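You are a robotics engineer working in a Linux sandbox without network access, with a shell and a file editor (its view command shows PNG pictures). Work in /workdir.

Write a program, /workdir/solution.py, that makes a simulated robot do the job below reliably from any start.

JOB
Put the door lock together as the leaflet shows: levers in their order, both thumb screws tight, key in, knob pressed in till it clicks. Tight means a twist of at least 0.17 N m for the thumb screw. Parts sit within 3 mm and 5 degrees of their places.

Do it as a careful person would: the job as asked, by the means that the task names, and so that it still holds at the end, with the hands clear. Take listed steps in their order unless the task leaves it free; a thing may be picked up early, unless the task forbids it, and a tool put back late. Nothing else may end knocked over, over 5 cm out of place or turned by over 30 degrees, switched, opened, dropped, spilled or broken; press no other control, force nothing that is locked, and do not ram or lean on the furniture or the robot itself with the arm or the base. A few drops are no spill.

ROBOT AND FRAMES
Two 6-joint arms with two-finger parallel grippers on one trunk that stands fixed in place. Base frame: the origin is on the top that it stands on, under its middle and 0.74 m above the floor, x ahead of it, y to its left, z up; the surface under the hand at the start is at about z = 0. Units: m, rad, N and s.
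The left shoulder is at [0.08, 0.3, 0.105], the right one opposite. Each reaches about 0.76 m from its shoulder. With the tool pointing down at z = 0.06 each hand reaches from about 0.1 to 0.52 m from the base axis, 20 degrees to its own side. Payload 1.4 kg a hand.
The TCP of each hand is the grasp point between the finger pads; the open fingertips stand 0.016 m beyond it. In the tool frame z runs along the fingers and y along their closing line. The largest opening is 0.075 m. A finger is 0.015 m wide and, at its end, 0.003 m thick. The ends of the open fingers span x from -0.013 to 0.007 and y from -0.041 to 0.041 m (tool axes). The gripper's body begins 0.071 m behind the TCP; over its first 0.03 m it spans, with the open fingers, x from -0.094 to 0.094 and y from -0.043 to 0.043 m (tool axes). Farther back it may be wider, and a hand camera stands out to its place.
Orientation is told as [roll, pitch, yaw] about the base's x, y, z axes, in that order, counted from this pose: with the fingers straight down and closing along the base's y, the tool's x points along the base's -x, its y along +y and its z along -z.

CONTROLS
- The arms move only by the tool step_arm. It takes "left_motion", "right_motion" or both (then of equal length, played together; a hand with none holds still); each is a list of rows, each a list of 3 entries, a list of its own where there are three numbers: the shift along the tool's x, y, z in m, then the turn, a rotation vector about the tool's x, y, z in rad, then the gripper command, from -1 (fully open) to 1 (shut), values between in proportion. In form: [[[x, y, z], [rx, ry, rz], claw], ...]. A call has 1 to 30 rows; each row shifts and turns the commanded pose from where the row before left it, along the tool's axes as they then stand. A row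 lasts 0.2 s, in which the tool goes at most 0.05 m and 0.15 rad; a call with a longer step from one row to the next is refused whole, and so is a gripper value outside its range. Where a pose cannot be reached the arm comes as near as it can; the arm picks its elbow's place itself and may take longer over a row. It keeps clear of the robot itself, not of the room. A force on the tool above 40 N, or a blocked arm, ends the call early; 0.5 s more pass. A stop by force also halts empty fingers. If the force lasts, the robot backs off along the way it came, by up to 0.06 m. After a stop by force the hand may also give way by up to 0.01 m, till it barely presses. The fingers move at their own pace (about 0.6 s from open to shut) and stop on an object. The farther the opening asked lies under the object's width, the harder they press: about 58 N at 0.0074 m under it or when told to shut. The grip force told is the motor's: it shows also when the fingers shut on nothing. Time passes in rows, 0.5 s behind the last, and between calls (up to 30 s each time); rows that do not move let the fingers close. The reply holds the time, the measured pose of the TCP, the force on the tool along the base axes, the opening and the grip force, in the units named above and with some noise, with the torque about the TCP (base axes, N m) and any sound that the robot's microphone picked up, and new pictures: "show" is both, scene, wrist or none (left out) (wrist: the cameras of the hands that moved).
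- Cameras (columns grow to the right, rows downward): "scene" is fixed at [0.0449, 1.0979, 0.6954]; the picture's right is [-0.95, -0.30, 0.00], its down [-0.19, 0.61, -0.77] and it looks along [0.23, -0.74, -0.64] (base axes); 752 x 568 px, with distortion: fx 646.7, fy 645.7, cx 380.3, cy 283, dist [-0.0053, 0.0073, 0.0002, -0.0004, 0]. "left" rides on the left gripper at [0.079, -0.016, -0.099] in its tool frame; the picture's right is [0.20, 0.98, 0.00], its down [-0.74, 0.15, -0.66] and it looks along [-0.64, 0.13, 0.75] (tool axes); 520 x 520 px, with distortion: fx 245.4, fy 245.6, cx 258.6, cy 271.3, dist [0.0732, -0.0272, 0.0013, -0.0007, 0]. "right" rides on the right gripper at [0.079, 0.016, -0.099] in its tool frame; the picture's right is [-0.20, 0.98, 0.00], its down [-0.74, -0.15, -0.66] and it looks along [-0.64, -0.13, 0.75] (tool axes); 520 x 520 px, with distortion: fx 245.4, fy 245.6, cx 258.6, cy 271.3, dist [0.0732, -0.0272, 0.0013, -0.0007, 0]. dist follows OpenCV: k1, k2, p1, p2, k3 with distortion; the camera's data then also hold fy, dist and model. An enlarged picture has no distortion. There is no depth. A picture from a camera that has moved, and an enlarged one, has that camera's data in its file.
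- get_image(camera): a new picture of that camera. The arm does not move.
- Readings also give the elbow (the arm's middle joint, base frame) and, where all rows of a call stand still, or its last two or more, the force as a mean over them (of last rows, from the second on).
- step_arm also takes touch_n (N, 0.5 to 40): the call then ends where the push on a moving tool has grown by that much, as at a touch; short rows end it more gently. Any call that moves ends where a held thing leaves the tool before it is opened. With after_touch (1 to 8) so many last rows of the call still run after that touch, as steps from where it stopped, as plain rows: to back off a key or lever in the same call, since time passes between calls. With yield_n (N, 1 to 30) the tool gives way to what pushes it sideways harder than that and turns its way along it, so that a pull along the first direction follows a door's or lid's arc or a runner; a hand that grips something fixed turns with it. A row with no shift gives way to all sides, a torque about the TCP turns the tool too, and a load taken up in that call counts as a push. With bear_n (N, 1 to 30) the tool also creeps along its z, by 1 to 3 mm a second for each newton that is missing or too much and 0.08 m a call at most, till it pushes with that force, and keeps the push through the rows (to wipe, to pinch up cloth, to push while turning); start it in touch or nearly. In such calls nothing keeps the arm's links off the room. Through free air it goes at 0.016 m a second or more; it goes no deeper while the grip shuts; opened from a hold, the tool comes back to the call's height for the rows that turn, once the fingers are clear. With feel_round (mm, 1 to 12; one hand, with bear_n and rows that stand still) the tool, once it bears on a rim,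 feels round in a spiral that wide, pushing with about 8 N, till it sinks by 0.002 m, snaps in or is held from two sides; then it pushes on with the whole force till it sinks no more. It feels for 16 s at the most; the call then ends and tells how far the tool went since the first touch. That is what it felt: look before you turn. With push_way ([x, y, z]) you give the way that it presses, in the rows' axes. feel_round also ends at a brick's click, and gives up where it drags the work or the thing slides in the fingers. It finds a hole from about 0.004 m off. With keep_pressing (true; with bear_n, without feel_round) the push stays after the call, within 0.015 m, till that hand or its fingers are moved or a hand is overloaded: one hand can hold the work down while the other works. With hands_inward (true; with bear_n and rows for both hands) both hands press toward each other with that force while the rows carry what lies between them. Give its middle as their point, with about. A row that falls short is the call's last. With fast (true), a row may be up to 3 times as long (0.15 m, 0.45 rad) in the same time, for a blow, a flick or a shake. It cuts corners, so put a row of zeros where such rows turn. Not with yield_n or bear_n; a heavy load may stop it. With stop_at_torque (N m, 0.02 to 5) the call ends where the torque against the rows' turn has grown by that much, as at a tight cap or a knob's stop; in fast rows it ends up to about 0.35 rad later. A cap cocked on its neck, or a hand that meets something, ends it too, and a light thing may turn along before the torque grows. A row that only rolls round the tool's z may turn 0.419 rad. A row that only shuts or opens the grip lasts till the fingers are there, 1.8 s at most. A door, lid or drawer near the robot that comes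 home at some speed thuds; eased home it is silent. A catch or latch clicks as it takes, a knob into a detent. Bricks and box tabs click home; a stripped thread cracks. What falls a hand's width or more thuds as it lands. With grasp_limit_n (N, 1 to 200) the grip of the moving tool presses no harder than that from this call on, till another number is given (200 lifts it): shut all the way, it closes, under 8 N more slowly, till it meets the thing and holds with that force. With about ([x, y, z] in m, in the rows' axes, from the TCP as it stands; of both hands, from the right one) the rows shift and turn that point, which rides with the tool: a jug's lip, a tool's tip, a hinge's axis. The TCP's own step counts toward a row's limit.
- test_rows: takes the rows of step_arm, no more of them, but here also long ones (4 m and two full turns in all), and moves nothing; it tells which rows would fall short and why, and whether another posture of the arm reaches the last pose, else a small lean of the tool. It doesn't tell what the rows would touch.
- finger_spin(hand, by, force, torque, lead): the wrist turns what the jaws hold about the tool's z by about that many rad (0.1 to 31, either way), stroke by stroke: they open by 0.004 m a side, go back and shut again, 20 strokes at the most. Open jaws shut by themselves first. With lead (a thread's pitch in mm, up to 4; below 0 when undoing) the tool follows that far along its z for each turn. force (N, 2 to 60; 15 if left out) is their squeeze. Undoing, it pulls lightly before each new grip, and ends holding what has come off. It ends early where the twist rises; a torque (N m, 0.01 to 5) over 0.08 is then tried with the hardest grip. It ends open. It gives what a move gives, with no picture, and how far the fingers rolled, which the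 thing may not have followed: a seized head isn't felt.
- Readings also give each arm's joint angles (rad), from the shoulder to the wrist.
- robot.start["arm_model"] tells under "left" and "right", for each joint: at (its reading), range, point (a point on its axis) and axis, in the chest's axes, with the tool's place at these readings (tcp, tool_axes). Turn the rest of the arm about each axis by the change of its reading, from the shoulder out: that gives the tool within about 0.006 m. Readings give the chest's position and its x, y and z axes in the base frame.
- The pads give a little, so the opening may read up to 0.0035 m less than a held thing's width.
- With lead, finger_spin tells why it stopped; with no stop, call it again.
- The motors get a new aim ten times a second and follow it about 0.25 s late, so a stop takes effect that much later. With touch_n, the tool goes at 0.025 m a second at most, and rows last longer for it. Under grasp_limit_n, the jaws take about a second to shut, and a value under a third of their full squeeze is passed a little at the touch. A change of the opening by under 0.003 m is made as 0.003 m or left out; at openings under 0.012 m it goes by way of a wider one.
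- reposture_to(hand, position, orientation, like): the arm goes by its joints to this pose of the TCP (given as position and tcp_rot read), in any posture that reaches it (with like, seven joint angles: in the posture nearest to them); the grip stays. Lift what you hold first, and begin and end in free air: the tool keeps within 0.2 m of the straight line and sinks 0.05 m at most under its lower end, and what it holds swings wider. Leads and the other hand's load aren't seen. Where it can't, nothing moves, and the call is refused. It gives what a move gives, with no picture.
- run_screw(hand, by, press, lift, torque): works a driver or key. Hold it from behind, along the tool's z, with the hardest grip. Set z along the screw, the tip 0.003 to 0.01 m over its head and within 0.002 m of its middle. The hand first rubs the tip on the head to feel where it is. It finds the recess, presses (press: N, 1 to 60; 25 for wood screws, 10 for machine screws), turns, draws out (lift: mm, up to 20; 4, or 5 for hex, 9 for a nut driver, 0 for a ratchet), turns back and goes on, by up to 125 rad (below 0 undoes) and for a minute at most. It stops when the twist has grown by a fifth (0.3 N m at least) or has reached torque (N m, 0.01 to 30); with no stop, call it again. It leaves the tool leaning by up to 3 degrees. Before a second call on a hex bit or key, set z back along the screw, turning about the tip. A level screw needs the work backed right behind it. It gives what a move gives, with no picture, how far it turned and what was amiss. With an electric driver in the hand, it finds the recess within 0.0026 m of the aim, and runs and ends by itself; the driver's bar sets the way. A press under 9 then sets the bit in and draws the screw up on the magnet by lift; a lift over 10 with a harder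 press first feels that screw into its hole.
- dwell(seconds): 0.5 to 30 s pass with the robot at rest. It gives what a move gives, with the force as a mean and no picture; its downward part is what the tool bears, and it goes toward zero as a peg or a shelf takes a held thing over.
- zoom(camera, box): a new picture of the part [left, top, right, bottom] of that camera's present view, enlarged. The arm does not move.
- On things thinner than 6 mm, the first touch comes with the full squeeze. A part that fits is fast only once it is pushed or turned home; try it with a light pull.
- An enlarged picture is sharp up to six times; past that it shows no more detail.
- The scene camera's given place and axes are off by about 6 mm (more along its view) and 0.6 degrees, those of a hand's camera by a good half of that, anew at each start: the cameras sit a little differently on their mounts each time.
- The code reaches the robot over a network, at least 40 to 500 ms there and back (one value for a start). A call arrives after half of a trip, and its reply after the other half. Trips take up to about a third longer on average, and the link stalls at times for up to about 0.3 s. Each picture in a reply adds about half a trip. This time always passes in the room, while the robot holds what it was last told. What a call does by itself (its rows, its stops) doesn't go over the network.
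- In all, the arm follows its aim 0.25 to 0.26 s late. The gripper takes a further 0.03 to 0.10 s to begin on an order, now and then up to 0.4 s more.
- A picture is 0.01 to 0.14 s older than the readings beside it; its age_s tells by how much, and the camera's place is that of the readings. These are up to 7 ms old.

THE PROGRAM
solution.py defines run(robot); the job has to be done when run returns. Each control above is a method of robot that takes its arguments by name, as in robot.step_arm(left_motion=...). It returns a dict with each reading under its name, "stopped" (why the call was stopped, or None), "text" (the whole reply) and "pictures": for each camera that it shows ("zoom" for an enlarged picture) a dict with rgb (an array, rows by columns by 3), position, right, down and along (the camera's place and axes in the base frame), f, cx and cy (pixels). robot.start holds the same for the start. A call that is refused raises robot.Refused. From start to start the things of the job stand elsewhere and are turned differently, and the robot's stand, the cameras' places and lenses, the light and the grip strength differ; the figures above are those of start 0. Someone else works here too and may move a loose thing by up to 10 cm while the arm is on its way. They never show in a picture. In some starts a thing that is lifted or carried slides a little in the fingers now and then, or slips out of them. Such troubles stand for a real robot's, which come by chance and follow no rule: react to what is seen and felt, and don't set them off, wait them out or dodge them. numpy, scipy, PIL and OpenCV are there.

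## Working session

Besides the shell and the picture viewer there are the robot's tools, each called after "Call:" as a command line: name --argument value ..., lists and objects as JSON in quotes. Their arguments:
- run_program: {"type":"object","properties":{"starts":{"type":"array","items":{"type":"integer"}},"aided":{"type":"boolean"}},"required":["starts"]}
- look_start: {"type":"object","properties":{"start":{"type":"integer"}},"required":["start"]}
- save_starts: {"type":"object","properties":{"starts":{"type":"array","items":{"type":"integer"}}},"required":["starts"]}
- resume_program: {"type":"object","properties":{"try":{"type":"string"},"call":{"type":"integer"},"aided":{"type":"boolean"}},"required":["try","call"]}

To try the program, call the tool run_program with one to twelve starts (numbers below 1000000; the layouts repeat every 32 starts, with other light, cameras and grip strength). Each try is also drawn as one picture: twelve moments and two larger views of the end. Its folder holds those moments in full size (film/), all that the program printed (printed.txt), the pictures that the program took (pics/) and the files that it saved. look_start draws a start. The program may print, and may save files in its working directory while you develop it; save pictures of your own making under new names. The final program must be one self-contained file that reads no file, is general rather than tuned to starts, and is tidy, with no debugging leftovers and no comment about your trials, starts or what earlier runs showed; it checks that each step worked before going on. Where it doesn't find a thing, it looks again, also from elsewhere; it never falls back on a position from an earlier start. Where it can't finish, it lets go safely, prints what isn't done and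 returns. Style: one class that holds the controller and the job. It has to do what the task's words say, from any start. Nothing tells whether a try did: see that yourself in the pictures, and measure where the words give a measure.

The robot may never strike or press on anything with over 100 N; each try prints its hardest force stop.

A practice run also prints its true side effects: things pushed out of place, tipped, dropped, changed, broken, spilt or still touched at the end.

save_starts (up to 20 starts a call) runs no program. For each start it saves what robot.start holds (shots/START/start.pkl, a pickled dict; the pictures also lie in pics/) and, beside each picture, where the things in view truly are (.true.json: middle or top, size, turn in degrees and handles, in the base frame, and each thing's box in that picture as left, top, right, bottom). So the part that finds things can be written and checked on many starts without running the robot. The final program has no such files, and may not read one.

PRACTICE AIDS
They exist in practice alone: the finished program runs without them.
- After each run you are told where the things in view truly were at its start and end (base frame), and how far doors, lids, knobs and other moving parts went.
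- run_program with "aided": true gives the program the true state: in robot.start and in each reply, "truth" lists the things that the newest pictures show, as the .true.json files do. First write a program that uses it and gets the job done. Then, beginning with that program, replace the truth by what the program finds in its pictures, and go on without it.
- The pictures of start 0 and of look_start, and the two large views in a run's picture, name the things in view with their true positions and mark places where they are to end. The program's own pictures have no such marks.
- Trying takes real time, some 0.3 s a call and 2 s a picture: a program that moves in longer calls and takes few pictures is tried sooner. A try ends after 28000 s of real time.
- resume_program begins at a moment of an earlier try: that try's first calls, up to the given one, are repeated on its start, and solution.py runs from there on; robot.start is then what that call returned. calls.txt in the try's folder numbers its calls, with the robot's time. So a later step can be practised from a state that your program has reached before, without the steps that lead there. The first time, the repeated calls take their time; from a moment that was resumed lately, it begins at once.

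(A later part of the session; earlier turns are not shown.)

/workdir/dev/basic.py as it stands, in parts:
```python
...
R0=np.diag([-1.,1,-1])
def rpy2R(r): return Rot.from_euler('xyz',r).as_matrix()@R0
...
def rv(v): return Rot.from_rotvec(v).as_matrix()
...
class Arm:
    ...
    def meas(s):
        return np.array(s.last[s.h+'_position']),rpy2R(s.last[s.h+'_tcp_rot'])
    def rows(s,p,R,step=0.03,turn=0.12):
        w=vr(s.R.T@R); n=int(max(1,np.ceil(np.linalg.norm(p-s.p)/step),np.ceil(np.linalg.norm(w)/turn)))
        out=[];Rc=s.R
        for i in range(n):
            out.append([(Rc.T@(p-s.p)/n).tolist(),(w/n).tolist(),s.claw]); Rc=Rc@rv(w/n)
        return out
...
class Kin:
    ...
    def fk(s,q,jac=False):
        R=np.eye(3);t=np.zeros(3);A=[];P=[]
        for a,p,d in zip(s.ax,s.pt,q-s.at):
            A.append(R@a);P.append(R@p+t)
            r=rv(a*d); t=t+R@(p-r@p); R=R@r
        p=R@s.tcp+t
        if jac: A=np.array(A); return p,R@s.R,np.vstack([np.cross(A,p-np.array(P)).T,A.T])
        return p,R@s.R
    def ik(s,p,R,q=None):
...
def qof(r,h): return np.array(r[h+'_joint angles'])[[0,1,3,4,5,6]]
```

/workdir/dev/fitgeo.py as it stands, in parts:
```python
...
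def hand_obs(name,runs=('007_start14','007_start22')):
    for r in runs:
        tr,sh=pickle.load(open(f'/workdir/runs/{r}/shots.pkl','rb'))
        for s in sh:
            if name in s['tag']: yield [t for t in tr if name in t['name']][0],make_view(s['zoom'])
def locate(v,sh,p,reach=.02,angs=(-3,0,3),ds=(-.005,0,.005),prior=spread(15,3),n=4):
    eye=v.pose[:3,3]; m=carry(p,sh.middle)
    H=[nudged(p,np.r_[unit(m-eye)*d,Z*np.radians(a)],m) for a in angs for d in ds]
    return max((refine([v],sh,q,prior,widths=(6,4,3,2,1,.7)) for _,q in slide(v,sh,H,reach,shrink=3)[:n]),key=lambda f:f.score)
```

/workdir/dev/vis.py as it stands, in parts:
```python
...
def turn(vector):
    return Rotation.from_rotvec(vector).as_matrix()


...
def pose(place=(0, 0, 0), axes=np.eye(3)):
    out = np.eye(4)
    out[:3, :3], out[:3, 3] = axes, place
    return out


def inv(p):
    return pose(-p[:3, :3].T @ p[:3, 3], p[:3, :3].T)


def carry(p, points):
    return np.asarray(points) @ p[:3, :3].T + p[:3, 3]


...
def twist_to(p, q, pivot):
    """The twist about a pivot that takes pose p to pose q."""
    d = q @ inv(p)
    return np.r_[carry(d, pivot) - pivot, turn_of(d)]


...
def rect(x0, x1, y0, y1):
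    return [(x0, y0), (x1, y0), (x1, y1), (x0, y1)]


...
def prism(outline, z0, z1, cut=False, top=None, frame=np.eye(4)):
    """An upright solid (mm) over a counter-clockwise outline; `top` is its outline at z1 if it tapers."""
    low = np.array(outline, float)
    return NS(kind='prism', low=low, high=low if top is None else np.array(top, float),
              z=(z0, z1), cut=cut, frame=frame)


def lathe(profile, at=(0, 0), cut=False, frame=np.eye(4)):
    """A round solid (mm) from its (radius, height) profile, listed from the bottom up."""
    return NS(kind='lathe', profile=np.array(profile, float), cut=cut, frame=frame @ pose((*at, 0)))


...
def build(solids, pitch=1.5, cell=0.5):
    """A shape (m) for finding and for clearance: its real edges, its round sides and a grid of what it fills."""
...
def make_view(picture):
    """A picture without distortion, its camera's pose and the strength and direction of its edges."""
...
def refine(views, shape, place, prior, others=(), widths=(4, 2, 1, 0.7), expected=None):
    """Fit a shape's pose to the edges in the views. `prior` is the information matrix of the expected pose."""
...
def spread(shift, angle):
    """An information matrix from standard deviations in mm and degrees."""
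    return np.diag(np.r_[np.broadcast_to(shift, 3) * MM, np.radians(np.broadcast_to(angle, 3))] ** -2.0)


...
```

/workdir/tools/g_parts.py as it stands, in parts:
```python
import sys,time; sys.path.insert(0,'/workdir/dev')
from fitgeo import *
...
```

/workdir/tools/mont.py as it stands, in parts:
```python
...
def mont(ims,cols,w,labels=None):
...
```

```bash
cd /workdir && cat tools/mont.py && python -c "
import cv2,sys
sys.path.insert(0,'tools')
from mont import mont
ims=[cv2.imread('runs/004_start1/pics/%03d_zoom.png'%i) for i in range(1,13)]
cv2.imwrite('view/m.jpg',mont(ims,4,420),[1,88])
"
```

```text
import sys,cv2,numpy as np
def mont(ims,cols,w,labels=None):
    out=[]
    h=int(w*ims[0].shape[0]/ims[0].shape[1])
    for i,im in enumerate(ims):
        s=min(w/im.shape[1],h/im.shape[0])
        r=cv2.resize(im,None,fx=s,fy=s,interpolation=cv2.INTER_AREA)[:h,:w]
        t=np.zeros((h,w,3),np.uint8); t[:r.shape[0],:r.shape[1]]=r
        if labels: cv2.putText(t,str(labels[i]),(3,14),0,0.5,(0,0,255),1,cv2.LINE_AA)
        out.append(t)
    while len(out)%cols: out.append(np.zeros_like(out[0]))
    return np.vstack([np.hstack(out[i:i+cols]) for i in range(0,len(out),cols)])
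if __name__=='__main__':
    o,cols,w=sys.argv[1],int(sys.argv[2]),int(sys.argv[3]); fs=sys.argv[4:]
    cv2.imwrite(o,mont([cv2.imread(f) for f in fs],cols,w,[f.split('/')[1][-9:]+'/'+f.split('/')[-1][:-4] if f.count('/')>1 else f.split('/')[-1][:-4] for f in fs]))
```

View /workdir/view/m.jpg

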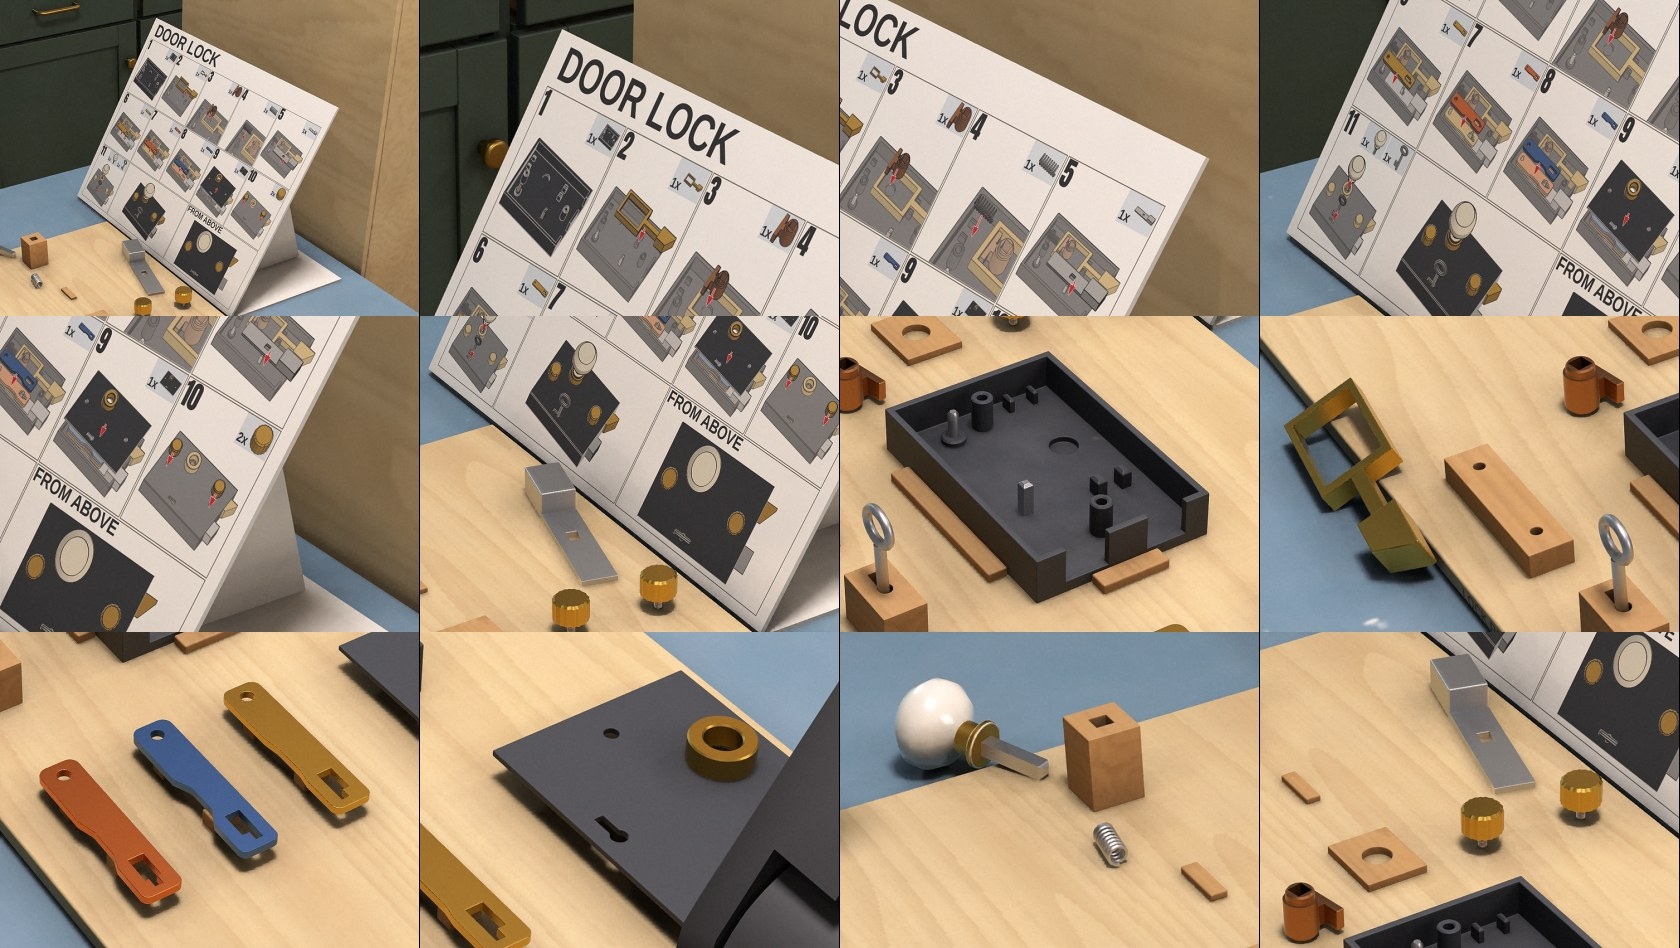

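```bash
cd /workdir && df -h /workdir | tail -1 && cat > dev/shapes.py <<'EOF'
from vis import *
def post(x, y, a, b, z0, z1, z2, chamfer):
    return [prism(rect(x - a, x + a, y - b, y + b), z0, z1),
            prism(rect(x - a, x + a, y - b, y + b), z1, z2, top=rect(x - a + chamfer, x + a - chamfer, y - b + chamfer, y + b - chamfer))]
def case_solids():
    s = [prism(rect(-75.9, 75.9, -51.9, 51.9), 0, 27), prism(rect(-72, 72, -48, 48), 7, 27, cut=True),
         prism(rect(72, 75.9, 14.2, 37.8), 7, 27, cut=True), prism(rect(72, 75.9, -34.75, -9.25), 7, 27, cut=True),
         lathe([(8.2, 4), (8.2, 7)], (-20, 26), cut=True), lathe([(4, 4), (4, 7)], (-5, -41), cut=True),
         lathe([(7, 7), (7, 10.2), (2.95, 10.2), (2.95, 24.6), (1.9, 26.7)], (-55, -22))]
    for at in ((-58, -2), (52, 2)):
        s += [lathe([(5.9, 7), (5.9, 26.2)], at), lathe([(2.9, 10), (2.9, 26.2)], at, cut=True)]
    s += post(18, -22, 2.95, 2.95, 7, 25.2, 26.6, 1.3)
    for y in (18.4, 33.6):
        s += post(25, y, 4, 2.95, 7, 16.6, 18.3, 1.5) + post(-64, y, 4, 1.5, 7, 14, 15, 0.9)
    return s
EOF
python - <<'EOF'
import pickle
p=pickle.load(open('/workdir/view/case_par2.pkl','rb')); print({k:round(float(v),2) for k,v in p.items()})
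s=pickle.load(open('/workdir/shots/0/start.pkl','rb')); print(s['arm_model']['left']); print([k for k in s])
print({k:(v if k!='rgb' else 0) for k,v in s['pictures']['left'].items()})
EOF
```

```text
/dev/vda        252G  1.9G   80G   3% /
{'L': 76.0, 'W': 52.0, 'H': 27.0, 'l': 72.26, 'w': 48.27, 'F': 6.99, 'a0': 14.19, 'a1': 37.86, 'b0': -34.8, 'b1': -9.33, 'fr': 8.23, 'fz': 6.76, 'fx': -19.98, 'fy': 26.03, 'kr': 3.97, 'kx': -4.97, 'ky': -41.08, 's1x': -58.2, 's1y': -1.94, 's2x': 52.11, 's2y': 2.05, 'sr': 5.92, 'sh': 26.2, 'shr': 2.94, 'pc': 6.99, 'pch': 10.17, 'pr': 2.95, 'ph0': 24.67, 'pt': 1.87, 'ph': 26.65, 'px': -55.2, 'py': -22.04, 'tx': 17.97, 'ty': -22.04, 'ta': 2.94, 'th0': 25.2, 'th': 26.55, 'tc': 1.65, 'gx': 25.01, 'g1': 18.47, 'g2': 33.71, 'ga': 3.98, 'gb': 2.92, 'gh0': 16.59, 'gh': 16.59, 'gca': 4.0, 'gcb': 2.95, 'rx': -66.01, 'r1': 18.47, 'r2': 33.71, 'ra': 5.76, 'rb': 1.5, 'rh0': 14.56, 'rh': 14.5, 'rca': 2.25, 'rcb': 1.53}
{'at': [0.011, 0.43912, 0.00017, 1.33343, 1.38178, 1.55998, 0.01222], 'range': [[-2.58309, 3.01942], [-1.53589, 2.05949], [0.0, 0.0], [0.03491, 3.05433], [-1.53589, 1.53589], [0.03491, 3.10669], [-2.05949, 2.05949]], 'point': [[0.06, 0.3, -0.0409], [0.08, 0.2998, 0.0], [0.08, 0.2998, 0.0], [0.1922, 0.2985, 0.239], [0.4443, 0.2958, 0.2487], [0.4828, 0.2954, 0.1742], [0.4429, 0.2954, 0.1394]], 'axis': [[0.0, 0.0, -1.0], [0.0109, 0.9999, 0.0], [0.0, 0.0, 0.0], [0.0109, 0.9999, 0.0], [0.0109, 0.9999, 0.0], [0.9999, -0.0109, -0.0128], [0.0129, 0.0107, 0.9999]], 'slides': [False, False, False, False, False, False, False], 'tcp': [0.3972, 0.294, 0.009], 'tool_axes': [[-0.9999, -0.0013, 0.0129], [-0.0015, 0.9999, -0.0107], [-0.0129, -0.0107, -0.9999]]}
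['stopped', 'text', 'time', 'left_position', 'left_tcp_rot', 'left_ft_force', 'left_wrist_torque', 'left_finger_gap', 'left_grasp_force', 'left_joint angles', 'left_elbow', 'right_position', 'right_tcp_rot', 'right_ft_force', 'right_wrist_torque', 'right_finger_gap', 'right_grasp_force', 'right_joint angles', 'right_elbow', 'chest position', 'chest axes', 'pictures', 'arm_model']
{'position': array([0.3194, 0.2787, 0.2149]), 'right': array([-0.2032,  0.9791, -0.0075]), 'down': array([0.7469, 0.16  , 0.6454]), 'along': array([ 0.6331,  0.1257, -0.7638]), 'f': 245.4, 'cx': 258.6, 'cy': 271.3, 'fy': 245.6, 'dist': array([ 0.0732, -0.0272,  0.0013, -0.0007,  0.    ]), 'model': 'radial', 'age_s': 0.118, 'rgb': 0}
```

```bash
cd /workdir && cat > solution.py <<'EOF'
import sys; sys.path.insert(0,'/workdir/dev')
from basic import *
def run(robot):
    log=[]; shots=[]; h='left'
    a=Arm(robot,h,log); K=Kin(robot.start,h)
    case=[t for t in robot.start['truth'] if t['name']=='lock case']
    C=np.array(case[0]['centre']) if case else np.array([.355,.25,.026])
    st=dict(q=K.ik(a.p,a.R,qof(a.last,h))[0])
    def toq(q,hold=1):
        q0=st['q']; n=int(np.abs(q-q0).max()/0.09)+1; rows=[]
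        for i in range(1,n+1):
            pp,RR=K.fk(q0+(q-q0)*i/n); rows+=a.rows(pp,RR,0.045,0.14); a.p,a.R=pp,RR
        rows+=[[[0,0,0],[0,0,0],a.claw]]*hold
        for i in range(0,len(rows),30): a.last=robot.step_arm(**{h+'_motion':rows[i:i+30]})
        if a.last['stopped']: print(a.last['stopped'])
        st['dq']=q-q0; st['q']=q
    def snap(tag,P,rad):
        p,R=a.meas(); eye=p+R@[.079,-.016,-.099]; ax=R@np.array([[.2,.98,0],[-.74,.15,-.66],[-.64,.13,.75]]).T
        d=(np.array(P)-eye)@ax; c=np.array([258.6,271.3])+245*d[:2]/d[2]; hh=min(259,245*rad/d[2]); c=np.clip(c,hh,520-hh)
        r=robot.zoom(camera=h,box=[int(c[0]-hh),int(c[1]-hh),int(c[0]+hh),int(c[1]+hh)])
        shots.append(dict(tag=tag,zoom=r['pictures']['zoom'],qc=st['q'].copy(),dq=st['dq'],r={k:v for k,v in a.last.items() if k!='pictures'},rz={k:v for k,v in r.items() if k!='pictures'}))
    rng=np.random.default_rng(1); n=0
    toq(K.ik(np.array([.3,.4,.15]),rpy2R([0,0,0]))[0])
    while n<44:
        far=n>=26
        p=np.array([rng.uniform(.15,.45),rng.uniform(0,.62),rng.uniform(.12,.17)]) if far else C+[rng.uniform(-.09,.07),rng.uniform(-.08,.08),rng.uniform(.08,.12)]
        R=rv([0,0,rng.uniform(-3,3)])@rv([rng.uniform(-.4,.4),rng.uniform(-.4,.4),0])@R0
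        q,ok=K.ik(p,R)
        eye=p+R@[.079,-.016,-.099]; d=(C-eye)@R@np.array([[.2,.98,0],[-.74,.15,-.66],[-.64,.13,.75]]).T
        if not ok or d[2]<.1 or abs(d[0]/d[2])>.5 or not -.6<d[1]/d[2]<-.25 or abs(q[5])>1.95 or np.hypot(p[0]-.06,p[1]-.3)<.2: continue
        path=[K.fk(st['q']+(q-st['q'])*t)[0] for t in np.linspace(0,1,9)]
        if min(x[2] for x in path)<.1 or max(x[0] for x in path)>.45: continue
        toq(q); snap('pose',C,.1); n+=1
    # fine steps
    q0=K.ik(C+[0,.05,.09],rpy2R([0,0,-1.57]))[0]
    toq(q0); snap('fine0',C,.09)
    for j in range(6):
        for s in (.04,.043,.046,.049,.02,0,-.02,-.04,-.043,-.046):
            q=q0.copy(); q[j]+=s; toq(q,hold=0); snap('fine%d'%j,C,.09)
        toq(q0)
    for c in (-1,-.6,-.2,.2,.5,.8,1):
        a.claw=c; toq(q0,hold=4); p,R=a.meas(); snap('claw',p,.06)
    r=robot.reposture_to(hand=h,position=[.3,.3,.12],orientation=[0,0,0.]); print(r['text'])
    r=robot.reposture_to(hand=h,position=[.3,.3,.11],orientation=[0,0,0.]); print(r['text'][:300])
    r=robot.dwell(seconds=2); print(r['text'][:900])
    pickle.dump((robot.start,C,shots),open('shots.pkl','wb'))
EOF
```

```text
(no output)
```

Call:
run_program --starts '[2,9]' --aided true

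```text
start 2: the program ran to its end; ended at 283 s after 240 calls; force stops 0; side effects: none; picture: runs/011_start2/film.png
truly, at the start (base frame, m): latch bolt middle [0.465, 0.637, 0.022], turned 95.0 degrees; spindle follower middle [0.537, 0.197, 0.026], turned 121.0 degrees; coil spring middle [0.474, 0.199, 0.018], turned 108.0 degrees; dead bolt middle [0.234, 0.43, 0.022], turned 92.0 degrees; brass lock lever middle [0.36, 0.064, 0.023], turned -90.0 degrees; copper lock lever middle [0.25, 0.064, 0.023], turned -90.0 degrees; blued lock lever middle [0.305, 0.064, 0.023], turned -90.0 degrees; lock cover middle [0.475, 0.035, 0.03], turned -90.0 degrees; door key middle [0.255, 0.198, 0.05], turned -90.0 degrees; thumb screw middle [0.325, 0.433, 0.025], turned -28.0 degrees; thumb screw middle [0.502, 0.417, 0.025], turned -137.0 degrees; door knob middle [0.332, 0.602, 0.027], turned -128.0 degrees; striped cloth middle [0.676, -0.116, 0.026], its own corners [[0.608, -0.107, 0.001], [0.671, -0.235, 0.001], [0.654, -0.209, 0.057], [0.703, 0.046, 0.001]], 18% lying open; lock case middle [0.38, 0.25, 0.026], turned -90.0 degrees; lock parts board middle [0.38, 0.25, 0.026], turned -90.0 degrees
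truly, at the end (base frame, m): latch bolt middle [0.465, 0.637, 0.022], turned 95.0 degrees; spindle follower middle [0.537, 0.197, 0.026], turned 121.0 degrees; coil spring middle [0.474, 0.199, 0.018], turned 108.0 degrees; dead bolt middle [0.234, 0.43, 0.022], turned 92.0 degrees; brass lock lever middle [0.36, 0.064, 0.023], turned -90.0 degrees; copper lock lever middle [0.25, 0.064, 0.023], turned -90.0 degrees; blued lock lever middle [0.305, 0.064, 0.023], turned -90.0 degrees; lock cover middle [0.475, 0.035, 0.03], turned -90.0 degrees; door key middle [0.255, 0.198, 0.05], turned -90.0 degrees; thumb screw middle [0.325, 0.433, 0.025], turned -28.0 degrees; thumb screw middle [0.502, 0.417, 0.025], turned -137.0 degrees; door knob middle [0.332, 0.602, 0.027], turned -128.0 degrees; lock case middle [0.38, 0.25, 0.026], turned -90.0 degrees; lock parts board middle [0.38, 0.25, 0.026], turned -90.0 degrees; striped cloth middle [0.676, -0.116, 0.026], its own corners [[0.608, -0.107, 0.001], [0.671, -0.235, 0.001], [0.654, -0.209, 0.057], [0.703, 0.046, 0.001]], 18% lying open; door lock leaflet middle [0.662, 0.569, 0.133], turned -90.0 degrees
time: 279.6
left_position: [0.3042, 0.3015, 0.1193]
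left_tcp_rot: [-0.005, 0.002, -0.087]
left_ft_force: [3.5, -1.4, 1.6]
left_wrist_torque: [-0.03, -0.03, -0.03]
left_finger_gap: 0.0
left_grasp_force: 43.2
left_joint angles: [0.005, 0.063, 0.0, 1.784, 1.299, 1.566, -0.08]
left_elbow: [0.0959, 0.2999, 0.369]
right_position: [0.3983, -0.2949, 0.1216]
right_tcp_rot: [0.009, 0.021, -0.003]
right_ft_force: [-0.1, 0.8, 0.0]
right_wrist_torque: [0.0, 0.02, 0.0]
right_finger_gap: 0.0749
right_grasp_force: 0.1
right_joint angles: [0.009, 0.452, 0.0, 1.285, 1.426, 1.562, 0.012]
right_elbow: [0.195, -0.299, 0.3422]
chest position: [0.0002, 0.0001, 0.105]
chest axes: [[1.0, 0.0, 0.0], [0.0, 1.0, 0.0], [0.0, 0.0, 1.0]]
time: 280.4
left_position: [0.2998, 0.2983, 0.1097]
left_tcp_rot: [-0.005, 0.018, -0.018]
left_ft_force: [5.3, 0.0, 2.3]
left_wrist_torque: [-0.05, 0.02, -0.07]
left_finger_gap: 0.0
left_grasp_force: 44.1
left_joint angles: [0.005, 0.061, 0.0, 1.826, 1.271, 1.566, -0.01]
left_elbow: [0.0959, 0.2999,
time: 282.9
left_position: [0.3015, 0.2981, 0.1094]
left_tcp_rot: [-0.006, 0.009, -0.016]
left_ft_force: [5.1, -1.1, 1.8]
left_mean force: [4.98, -0.5, 1.76]
left_wrist_torque: [-0.01, 0.04, -0.09]
left_finger_gap: 0.0
left_grasp_force: 43.5
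left_joint angles: [0.005, 0.061, 0.0, 1.827, 1.262, 1.566, -0.01]
left_elbow: [0.0959, 0.2999, 0.369]
right_position: [0.3983, -0.2949, 0.1216]
right_tcp_rot: [0.009, 0.021, -0.003]
right_ft_force: [0.3, -0.4, 0.4]
right_mean force: [-0.01, -0.11, -0.04]
right_wrist_torque: [0.01, 0.0, 0.01]
right_finger_gap: 0.0749
right_grasp_force: 0.1
right_joint angles: [0.009, 0.452, 0.0, 1.285, 1.426, 1.562, 0.012]
right_elbow: [0.195, -0.299, 0.3422]
chest position: [0.0002, 0.0001, 0.105]
chest axes: [[1.0, 0.0, 0.0], [0.0, 1.0, 0.0], [0.0, 0.0, 1.0]]

start 9: the program ran to its end; ended at 333 s after 239 calls; force stops 0; side effects: none; picture: runs/011_start9/film.png
truly, at the start (base frame, m): latch bolt middle [0.435, 0.495, 0.022], turned -90.0 degrees; spindle follower middle [0.145, 0.472, 0.014], turned -124.0 degrees; coil spring middle [0.439, 0.285, 0.018], turned 49.0 degrees; dead bolt middle [0.25, 0.475, 0.022], turned -16.0 degrees; brass lock lever middle [0.31, 0.064, 0.023], turned -90.0 degrees; blued lock lever middle [0.255, 0.064, 0.023], turned -90.0 degrees; lock cover middle [0.425, 0.035, 0.03], turned -90.0 degrees; door key middle [0.205, 0.198, 0.05], turned -90.0 degrees; thumb screw middle [0.452, 0.395, 0.025], turned 52.0 degrees; thumb screw middle [0.19, 0.543, 0.025], turned -105.0 degrees; door knob middle [0.311, 0.662, 0.02], turned -88.0 degrees; lock case middle [0.33, 0.25, 0.026], turned -90.0 degrees; lock parts board middle [0.33, 0.25, 0.026], turned -90.0 degrees; door lock leaflet middle [0.608, 0.495, 0.133], turned -91.0 degrees; striped cloth middle [0.626, -0.116, 0.026], its own corners [[0.558, -0.107, 0.001], [0.621, -0.235, 0.001], [0.604, -0.209, 0.057], [0.653, 0.046, 0.001]], 18% lying open
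truly, at the end (base frame, m): latch bolt middle [0.435, 0.495, 0.022], turned -90.0 degrees; spindle follower middle [0.145, 0.472, 0.014], turned -124.0 degrees; coil spring middle [0.439, 0.285, 0.018], turned 49.0 degrees; dead bolt middle [0.25, 0.475, 0.022], turned -16.0 degrees; brass lock lever middle [0.31, 0.064, 0.023], turned -90.0 degrees; copper lock lever middle [0.2, 0.064, 0.023], turned -90.0 degrees; blued lock lever middle [0.255, 0.064, 0.023], turned -90.0 degrees; lock cover middle [0.425, 0.035, 0.03], turned -90.0 degrees; door key middle [0.205, 0.198, 0.05], turned -90.0 degrees; thumb screw middle [0.452, 0.395, 0.025], turned 52.0 degrees; thumb screw middle [0.19, 0.543, 0.025], turned -105.0 degrees; door knob middle [0.311, 0.662, 0.02], turned -88.0 degrees; lock case middle [0.33, 0.25, 0.026], turned -90.0 degrees; lock parts board middle [0.33, 0.25, 0.026], turned -90.0 degrees; striped cloth middle [0.626, -0.116, 0.026], its own corners [[0.558, -0.107, 0.001], [0.621, -0.235, 0.001], [0.604, -0.209, 0.057], [0.653, 0.046, 0.001]], 18% lying open; door lock leaflet middle [0.608, 0.495, 0.133], turned -91.0 degrees
time: 328.6
left_position: [0.2985, 0.3016, 0.1196]
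left_tcp_rot: [-0.004, -0.005, -0.078]
left_ft_force: [-4.7, 0.6, -3.3]
left_wrist_torque: [0.0, -0.04, -0.03]
left_finger_gap: 0.0
left_grasp_force: 44.9
left_joint angles: [0.005, 0.035, 0.0, 1.812, 1.29, 1.567, -0.075]
left_elbow: [0.0889, 0.3, 0.3691]
right_position: [0.3982, -0.2945, 0.1221]
right_tcp_rot: [0.009, 0.019, -0.002]
right_ft_force: [0.4, 0.0, 0.5]
right_wrist_torque: [-0.03, 0.02, -0.01]
right_finger_gap: 0.075
right_grasp_force: 0.1
right_joint angles: [0.01, 0.452, 0.0, 1.283, 1.426, 1.562, 0.012]
right_elbow: [0.195, -0.2991, 0.3431]
chest position: [-0.0001, 0.0, 0.105]
chest axes: [[1.0, 0.0, 0.0], [0.0, 1.0, 0.0], [0.0, 0.0, 1.0]]
time: 329.6
left_position: [0.2995, 0.2988, 0.1167]
left_tcp_rot: [-0.003, -0.007, -0.014]
left_ft_force: [-0.5, -0.8, 3.0]
left_wrist_torque: [0.01, 0.06, -0.03]
left_finger_gap: 0.0
left_grasp_force: 44.7
left_joint angles: [0.005, 0.037, 0.0, 1.82, 1.278, 1.567, -0.009]
left_elbow: [0.0901, 0.300
time: 332.4
left_position: [0.3006, 0.2989, 0.1161]
left_tcp_rot: [-0.004, -0.011, -0.014]
left_ft_force: [-0.5, -0.1, 2.1]
left_mean force: [-0.45, -0.7, 2.58]
left_wrist_torque: [-0.06, 0.05, -0.01]
left_finger_gap: 0.0
left_grasp_force: 44.8
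left_joint angles: [0.003, 0.038, 0.0, 1.82, 1.272, 1.567, -0.009]
left_elbow: [0.0901, 0.3001, 0.369]
right_position: [0.3982, -0.2945, 0.1221]
right_tcp_rot: [0.009, 0.019, -0.002]
right_ft_force: [-0.3, 0.1, -0.1]
right_mean force: [0.17, 0.04, 0.19]
right_wrist_torque: [-0.04, 0.0, -0.03]
right_finger_gap: 0.075
right_grasp_force: 0.1
right_joint angles: [0.01, 0.452, 0.0, 1.283, 1.426, 1.562, 0.012]
right_elbow: [0.195, -0.2991, 0.3431]
chest position: [-0.0001, 0.0, 0.105]
chest axes: [[1.0, 0.0, 0.0], [0.0, 1.0, 0.0], [0.0, 0.0, 1.0]]
```

```bash
cd /workdir && cat > tools/c1.py <<'EOF'
import sys; sys.path.insert(0,'/workdir/dev')
from fitgeo import *
from shapes import *
sh=build(case_solids(),1.2)
for run in sys.argv[1:]:
    st,C,shots=pickle.load(open(f'runs/{run}/shots.pkl','rb'))
    T=pose((C[0],C[1],.012),turn(-Z*np.pi/2)); out=[]; E=np.eye(4)
    for s in shots:
        if s['tag']=='claw': continue
        v=make_view(s['zoom']); f=None
        if s['tag'].startswith('fine') and out and out[-1]['tag'].startswith('fine'):
            f=refine([v],sh,v.pose@E@inv(v.pose)@T,spread(15,3),widths=(8,6,4,3,2,1,.7))
        if f is None or f.score<.5: f=locate(v,sh,T,reach=.03,angs=(-6,-3,0,3,6),ds=(-.01,0,.01),prior=spread(20,5),n=5)
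        f=refine([v],sh,f.pose,spread(20,5),widths=(1,.7,.5))
        E=inv(v.pose)@f.pose@inv(T)@v.pose
        out.append(dict(tag=s['tag'],read=v.pose,true=T@inv(f.pose)@v.pose,score=f.score,count=f.count,info=f.info,casefit=f.pose,qc=s['qc'],dq=s['dq'],r=s['r'],rz=s['rz']))
    print(run,np.round([o['score'] for o in out[:46]],2))
    pickle.dump((st['arm_model'],st['chest position'],T,out),open(f'runs/{run}/fits.pkl','wb'))
EOF
(python tools/c1.py 011_start2 & python tools/c1.py 011_start9; wait)
```

```text
011_start9 [0.71 0.59 0.61 0.55 0.69 0.59 0.57 0.6  0.54 0.57 0.59 0.58 0.59 0.6  0.66 0.6  0.64 0.56 0.62 0.55 0.6  0.55 0.6  0.61 0.71 0.59 0.65 0.69 0.55 0.57 0.59 0.59 0.64 0.61 0.6  0.59 0.58 0.62 0.64
 0.65 0.57 0.75 0.57 0.57 0.54 0.56]
011_start2 [0.59 0.54 0.55 0.58 0.49 0.5  0.51 0.55 0.51 0.52 0.51 0.52 0.52 0.51 0.51 0.56 0.52 0.52 0.59 0.52 0.53 0.51 0.51 0.62 0.6  0.6  0.65 0.52 0.49 0.57 0.56 0.54 0.52 0.61 0.58 0.57 0.48 0.53 0.49
 0.54 0.52 0.51 0.66 0.52 0.49 0.5 ]
```

```bash
cd /workdir && cat > tools/c2.py <<'EOF'
import sys; sys.path.insert(0,'/workdir/dev')
from dbg import *
from basic import Kin,qof,rpy2R
from scipy.optimize import least_squares
def load(run):
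    am,ch,T,out=pickle.load(open(f'runs/{run}/fits.pkl','rb'))
    K=Kin({'arm_model':am,'chest position':ch},'left')
    for o in out:
        r=o['rz']; o['tool']=pose(r['left_position'],rpy2R(r['left_tcp_rot']))
    M=[inv(o['tool'])@o['read'] for o in out]; 
    mount=pose(np.mean([m[:3,3] for m in M],0),Rotation.from_matrix([m[:3,:3] for m in M]).mean().as_matrix())
    for o in out:
        t=o['read']@inv(mount); o['q']=K.ik(t[:3,3],t[:3,:3],qof(o['rz'],'left'))[0]
    return K,T,out,mount
def frames(K,q):
    R=np.eye(3);t=np.zeros(3);A=[];P=[]
    for a,p,d in zip(K.ax,K.pt,q-K.at):
        A.append(R@a);P.append(R@p+t); r=turn(a*d); t=t+R@(p-r@p); R=R@r
    return np.array(A),np.array(P),pose(R@K.tcp+t,R@K.R)
def grav(K,q):
    A,P,T=frames(K,q)
    ms=[(1.2,(P[1]+P[2])/2,2),(.9,(P[2]+P[3])/2,3),(.45,P[4],4),(.4,P[5],5),(.7,carry(T,(-.04,0,-.09)),6)]
    return np.array([sum(np.cross(c-P[j],-9.81*m*Z)@A[j] for m,c,k in ms if j<k) for j in range(6)])
if __name__=='__main__':
  for run in sys.argv[1:]:
    K,T,out,mount=load(run); O=[o for o in out if o['tag']=='pose']
    print(run,'mount',mount[:3].round(4).tolist())
    print('q vs read',np.std([o['q']-qof(o['rz'],'left') for o in O],0)*1e3)
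    for o in O: o['g']=grav(K,o['q']); o['s']=np.sign(o['dq'])
    for name,use in (('off',''),('off+g','g'),('off+s','s'),('off+g+s','gs'),('off+g+s+sg','gsb'),('all+base','gsbB')):
        def res(x,raw=False):
            R=[]
            for o in O:
                q=o['q']+x[:6]+('g' in use)*x[12:18]*o['g']+('s' in use)*x[18:24]*o['s']+('b' in use)*x[24:30]*np.tanh(o['g']/.1)
                p,Rr=K.fk(q); cam=pose(x[30:33]*('B' in use),turn(x[33:36]*('B' in use)))@pose(p,Rr)@pose(x[6:9],turn(x[9:12]))@mount
                e=twist_to(cam,o['true'],carry(o['true']@inv(mount),(0,0,0)))
                R.append(e if raw else e/np.r_[[.001]*3,[.004]*3])
            return np.array(R) if raw else np.r_[np.ravel(R),x/np.r_[[.05]*6,[.004]*3,[.006]*3,[.02]*18,[.005]*3,[.01]*3]]
        x=least_squares(res,np.zeros(36),loss='soft_l1').x; e=res(x,True)
        print(name,'rms mm',e[:,:3].std(0)*1e3,'deg',np.degrees(e[:,3:].std(0)))
        if len(use)!=1: print('   ',(x*1e3).round(1).reshape(6,6).tolist())
    D=np.array([o['qc']-o['q'] for o in O]); S=np.array([o['s'] for o in O]); G=np.array([o['g'] for o in O]); big=np.array([abs(o['dq'])>.06 for o in O])
    for j in range(6):
        A=np.c_[np.ones(len(O)),S[:,j],G[:,j],S[:,j]*abs(G[:,j])][big[:,j]]; c=np.linalg.lstsq(A,D[big[:,j],j],rcond=1e-3)[0]; c2=np.linalg.lstsq(A[:,:2],D[big[:,j],j],rcond=1e-3)[0]
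        print(j,'bias,fric,g,fric*g',c*1e3,'res',np.std(A@c-D[big[:,j],j]).round(4)*1e3,'| simple',c2*1e3,np.std(A[:,:2]@c2-D[big[:,j],j]).round(4)*1e3,'g range',G[:,j].min().round(1),G[:,j].max().round(1))
EOF
python tools/c2.py 011_start2 011_start9
```

```text
Traceback (most recent call last):
  File "/workdir/tools/c2.py", line 26, in <module>
    K,T,out,mount=load(run); O=[o for o in out if o['tag']=='pose']
                  ~~~~^^^^^
  File "/workdir/tools/c2.py", line 9, in load
    r=o['rz']; o['tool']=pose(r['left_position'],rpy2R(r['left_tcp_rot']))
                              ~^^^^^^^^^^^^^^^^^
KeyError: 'left_position'
```

```bash
cd /workdir && python - <<'EOF'
import sys; sys.path.insert(0,'/workdir/dev')
from dbg import *
from basic import Kin,qof,rpy2R
for h in ('left','right'):
    M=[]
    for i in range(32):
        s=pickle.load(open(f'shots/{i}/start.pkl','rb')); p=s['pictures'][h]
        M.append(inv(pose(s[h+'_position'],rpy2R(s[h+'_tcp_rot'])))@pose(p['position'],np.c_[p['right'],p['down'],p['along']]))
    print(np.mean(M,0)[:3].round(5).tolist(),np.std(M,0)[:3].round(4).tolist())
am,ch,T,out=pickle.load(open('runs/011_start2/fits.pkl','rb')); print(out[0]['rz'])
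EOF
```

```text
[[0.20277, -0.73856, -0.64298, 0.07909], [0.97923, 0.15316, 0.13287, -0.01633], [0.00034, -0.65657, 0.75427, -0.09966]] [[0.0011, 0.0007, 0.0007, 0.0003], [0.0002, 0.0009, 0.0012, 0.0003], [0.0011, 0.0007, 0.0006, 0.0002]]
[[-0.20313, -0.7385, -0.64294, 0.07876], [0.97915, -0.15311, -0.13351, 0.01647], [0.00016, -0.65667, 0.75417, -0.09824]] [[0.001, 0.0006, 0.0007, 0.0006], [0.0002, 0.0008, 0.001, 0.0004], [0.0008, 0.0007, 0.0006, 0.0004]]
{'stopped': None, 'text': '2.14 times; it has an f, cx and cy of its own', '2.14 times; it has an f, cx and cy of its own': '', 'truth': [{'name': 'latch bolt', 'centre': [0.465, 0.637, 0.022], 'size': [0.135, 0.042, 0.019], 'yaw': 95.0, 'tilt': 0, 'foot_top_z': [0.012, 0.031]}, {'name': 'spindle follower', 'centre': [0.537, 0.197, 0.026], 'size': [0.026, 0.028, 0.028], 'yaw': 121.0, 'tilt': 0, 'foot_top_z': [0.012, 0.04]}, {'name': 'coil spring', 'centre': [0.474, 0.199, 0.018], 'size': [0.026, 0.011, 0.011], 'yaw': 108.0, 'tilt': 0, 'foot_top_z': [0.012, 0.023]}, {'name': 'dead bolt', 'centre': [0.234, 0.43, 0.022], 'size': [0.125, 0.024, 0.019], 'yaw': 92.0, 'tilt': 0, 'foot_top_z': [0.012, 0.031]}, {'name': 'brass lock lever', 'centre': [0.36, 0.064, 0.023], 'size': [0.1, 0.022, 0.004], 'yaw': -90.0, 'tilt': 0, 'foot_top_z': [0.021, 0.026]}, {'name': 'copper lock lever', 'centre': [0.25, 0.064, 0.023], 'size': [0.1, 0.022, 0.004], 'yaw': -90.0, 'tilt': 0, 'foot_top_z': [0.021, 0.026]}, {'name': 'blued lock lever', 'centre': [0.305, 0.064, 0.023], 'size': [0.1, 0.022, 0.004], 'yaw': -90.0, 'tilt': 0, 'foot_top_z': [0.021, 0.026]}, {'name': 'lock cover', 'centre': [0.475, 0.035, 0.03], 'size': [0.152, 0.104, 0.018], 'yaw': -90.0, 'tilt': 0, 'foot_top_z': [0.021, 0.039]}, {'name': 'door key', 'centre': [0.255, 0.198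, 0.05], 'size': [0.029, 0.006, 0.075], 'yaw': -90.0, 'tilt': 4, 'foot_top_z': [0.011, 0.088]}, {'name': 'thumb screw', 'centre': [0.325, 0.433, 0.025], 'size': [0.023, 0.023, 0.025], 'yaw': -28.0, 'tilt': 0, 'foot_top_z': [0.012, 0.037]}, {'name': 'thumb screw', 'centre': [0.502, 0.417, 0.025], 'size': [0.023, 0.023, 0.025], 'yaw': -137.0, 'tilt': 0, 'foot_top_z': [0.012, 0.037]}, {'name': 'door knob', 'centre': [0.332, 0.602, 0.027], 'size': [0.046, 0.046, 0.084], 'yaw': -128.0, 'tilt': 73, 'foot_top_z': [-0.007, 0.062]}, {'name': 'lock case', 'centre': [0.38, 0.25, 0.026], 'size': [0.152, 0.104, 0.027], 'yaw': -90.0, 'tilt': 0, 'foot_top_z': [0.012, 0.039]}, {'name': 'lock parts board', 'centre': [0.38, 0.25, 0.026], 'size': [0.8, 0.33, 0.052], 'yaw': -90.0, 'tilt': 0, 'foot_top_z': [0.0, 0.052]}, {'name': 'striped cloth', 'centre': [0.676, -0.116, 0.026], 'corners': [[0.703, 0.046, 0.001], [0.609, -0.204, 0.004], [0.67, -0.26, 0.015], [0.738, 0.039, 0.005]], 'top_z': 0.08, 'own_corners': [[0.608, -0.107, 0.001], [0.671, -0.235, 0.001], [0.654, -0.209, 0.057], [0.703, 0.046, 0.001]], 'lies_open': 0.18}, {'name': 'door lock leaflet', 'centre': [0.662, 0.569, 0.133], 'size': [0.42, 0.193, 0.265], 'yaw': -90.0, 'tilt': 0, 'foot_top_z': [0.0, 0.265]}]}
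```

```bash
cd /workdir && sed -i "s/r=o\['rz'\]; o\['tool'\]/r=o['r']; o['tool']/; s/qof(o\['rz'\],'left')/qof(o['r'],'left')/g" tools/c2.py && python tools/c2.py 011_start2 011_start9
```

```text
011_start2 mount [[0.2029, -0.7381, -0.6435, 0.0792], [0.9792, 0.1531, 0.1331, -0.0163], [0.0003, -0.6571, 0.7538, -0.0997]]
q vs read [1.2  0.9  1.21 1.   1.11 1.34]
off rms mm [1.21 1.6  1.5 ] deg [0.27 0.2  0.23]
    [[-9.8, 21.7, -31.7, 42.3, -16.4, -22.9], [1.5, 5.7, 3.6, -4.7, -0.1, -0.0], [0.0, 0.0, 0.0, 0.0, 0.0, 0.0], [0.0, 0.0, 0.0, 0.0, 0.0, 0.0], [0.0, 0.0, 0.0, 0.0, 0.0, 0.0], [0.0, 0.0, 0.0, 0.0, 0.0, 0.0]]
off+g rms mm [0.74 1.67 1.06] deg [0.23 0.2  0.23]
off+s rms mm [1.01 1.36 1.38] deg [0.29 0.18 0.13]
off+g+s rms mm [0.71 1.39 1.  ] deg [0.22 0.19 0.13]
    [[-9.9, 32.1, -57.9, 33.1, -16.2, -23.4], [1.2, 5.5, 1.2, -3.4, -0.3, -0.0], [0.0, -1.4, 6.3, 0.6, -17.7, -4.0], [-3.5, -0.6, -0.2, 0.0, -1.6, -1.6], [0.0, 0.0, 0.0, 0.0, 0.0, 0.0], [0.0, 0.0, 0.0, 0.0, 0.0, 0.0]]
off+g+s+sg rms mm [0.7  1.34 1.  ] deg [0.21 0.18 0.13]
    [[-9.8, 27.8, -53.0, 31.0, -16.3, -23.3], [1.2, 5.5, 1.0, -3.4, -0.2, -0.0], [0.0, -1.4, 6.7, -4.1, -2.0, -1.0], [-3.7, -0.8, -0.1, 0.3, -1.7, -1.6], [-0.0, 4.0, -6.1, 3.5, -3.5, -12.1], [0.0, 0.0, 0.0, 0.0, 0.0, 0.0]]
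all+base rms mm [0.37 0.46 0.34] deg [0.12 0.11 0.08]
    [[-8.1, 13.1, 6.1, 20.1, -22.9, -16.7], [0.8, 5.7, -0.0, -4.9, -2.7, -0.1], [-0.0, 0.5, 0.8, 4.6, 4.8, -0.0], [-2.7, -1.4, -0.5, -0.4, -1.4, -1.9], [0.0, 2.0, 1.0, 3.4, 1.4, -0.4], [8.4, 3.0, -2.1, 4.3, -21.2, -4.5]]
0 bias,fric,g,fric*g [0.16 4.85 0.   0.  ] res 3.1 | simple [0.16 4.85] 3.1 g range 0.0 0.0
1 bias,fric,g,fric*g [-1.05  8.64 -0.68  1.29] res 3.8 | simple [-4.04 15.77] 4.4 g range 3.1 9.2
2 bias,fric,g,fric*g [ 19.08 -14.15  -3.39   5.48] res 4.8999999999999995 | simple [ 1.54 14.7 ] 5.0 g range 4.7 5.8
3 bias,fric,g,fric*g [-2.37  7.26  2.91  7.62] res 4.2 | simple [-2.43  9.7 ] 4.5 g range -0.2 0.8
4 bias,fric,g,fric*g [ 0.43 11.4  -6.48 11.18] res 2.1 | simple [ 0.51 13.76] 2.7 g range -0.3 0.3
5 bias,fric,g,fric*g [  3.52  14.42 -30.77 159.12] res 4.1000000000000005 | simple [ 3.64 15.24] 4.1000000000000005 g range -0.0 0.0
011_start9 mount [[0.2019, -0.7385, -0.6433, 0.0791], [0.9794, 0.1525, 0.1323, -0.0164], [0.0004, -0.6568, 0.7541, -0.0996]]
q vs read [1.17 1.04 1.18 1.57 1.84 3.49]
off rms mm [1.29 1.39 1.2 ] deg [0.27 0.3  0.19]
    [[3.7, 14.7, -22.0, 27.3, -3.5, -62.1], [5.8, 1.3, 2.1, -4.2, 3.7, 0.4], [0.0, 0.0, 0.0, 0.0, 0.0, 0.0], [0.0, 0.0, 0.0, 0.0, 0.0, 0.0], [0.0, 0.0, 0.0, 0.0, 0.0, 0.0], [0.0, 0.0, 0.0, 0.0, 0.0, 0.0]]
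off+g rms mm [0.9  1.41 0.91] deg [0.23 0.31 0.19]
off+s rms mm [1.07 0.96 1.1 ] deg [0.26 0.29 0.1 ]
off+g+s rms mm [0.79 0.96 0.86] deg [0.23 0.3  0.11]
    [[3.4, 23.5, -37.8, 20.4, -2.7, -61.7], [5.5, 1.2, 0.6, -2.9, 3.2, 0.4], [0.0, -1.4, 3.9, 3.8, -16.3, -2.2], [-3.6, 0.3, 0.2, -0.6, -1.3, -1.1], [0.0, 0.0, 0.0, 0.0, 0.0, 0.0], [0.0, 0.0, 0.0, 0.0, 0.0, 0.0]]
off+g+s+sg rms mm [0.74 0.94 0.86] deg [0.22 0.29 0.11]
    [[3.5, 20.7, -33.5, 19.0, -2.6, -61.4], [5.5, 1.2, 0.4, -2.9, 3.1, 0.4], [0.0, -1.5, 4.2, -2.3, -16.2, -0.7], [-3.7, 0.3, 0.1, -0.5, -1.3, -0.9], [-0.0, 3.1, -4.6, 3.3, -0.1, -7.1], [0.0, 0.0, 0.0, 0.0, 0.0, 0.0]]
all+base rms mm [0.51 0.28 0.33] deg [0.1  0.21 0.06]
    [[-6.1, 7.1, 7.3, 22.4, -8.3, -65.8], [5.0, 1.2, -0.7, -3.1, 1.1, 0.5], [-0.0, 0.6, -1.3, 7.5, 2.9, 0.1], [-2.8, -0.7, -0.2, -1.0, -1.0, -1.0], [0.0, 1.1, 1.2, 2.2, 2.4, 1.4], [6.4, -0.7, -4.6, 3.1, -18.8, -5.1]]
0 bias,fric,g,fric*g [0.67 4.78 0.   0.  ] res 2.4 | simple [0.67 4.78] 2.4 g range 0.0 0.0
1 bias,fric,g,fric*g [ 1.22  5.09 -0.03  1.73] res 3.0 | simple [ 2.77 14.34] 3.9 g range 2.1 8.7
2 bias,fric,g,fric*g [-16.46  -1.62   1.99   3.01] res 3.0 | simple [-5.88 14.23] 3.1 g range 4.7 5.8
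3 bias,fric,g,fric*g [ 1.92  8.29 -2.13  6.62] res 2.7 | simple [ 0.52 10.66] 3.1 g range -0.2 0.8
4 bias,fric,g,fric*g [-1.07 10.83 -8.28  7.01] res 1.6 | simple [-0.82 12.57] 2.2 g range -0.3 0.3
5 bias,fric,g,fric*g [ -0.4   10.18   6.44 260.34] res 3.2 | simple [-0.39 11.24] 3.3 g range -0.0 0.0
```

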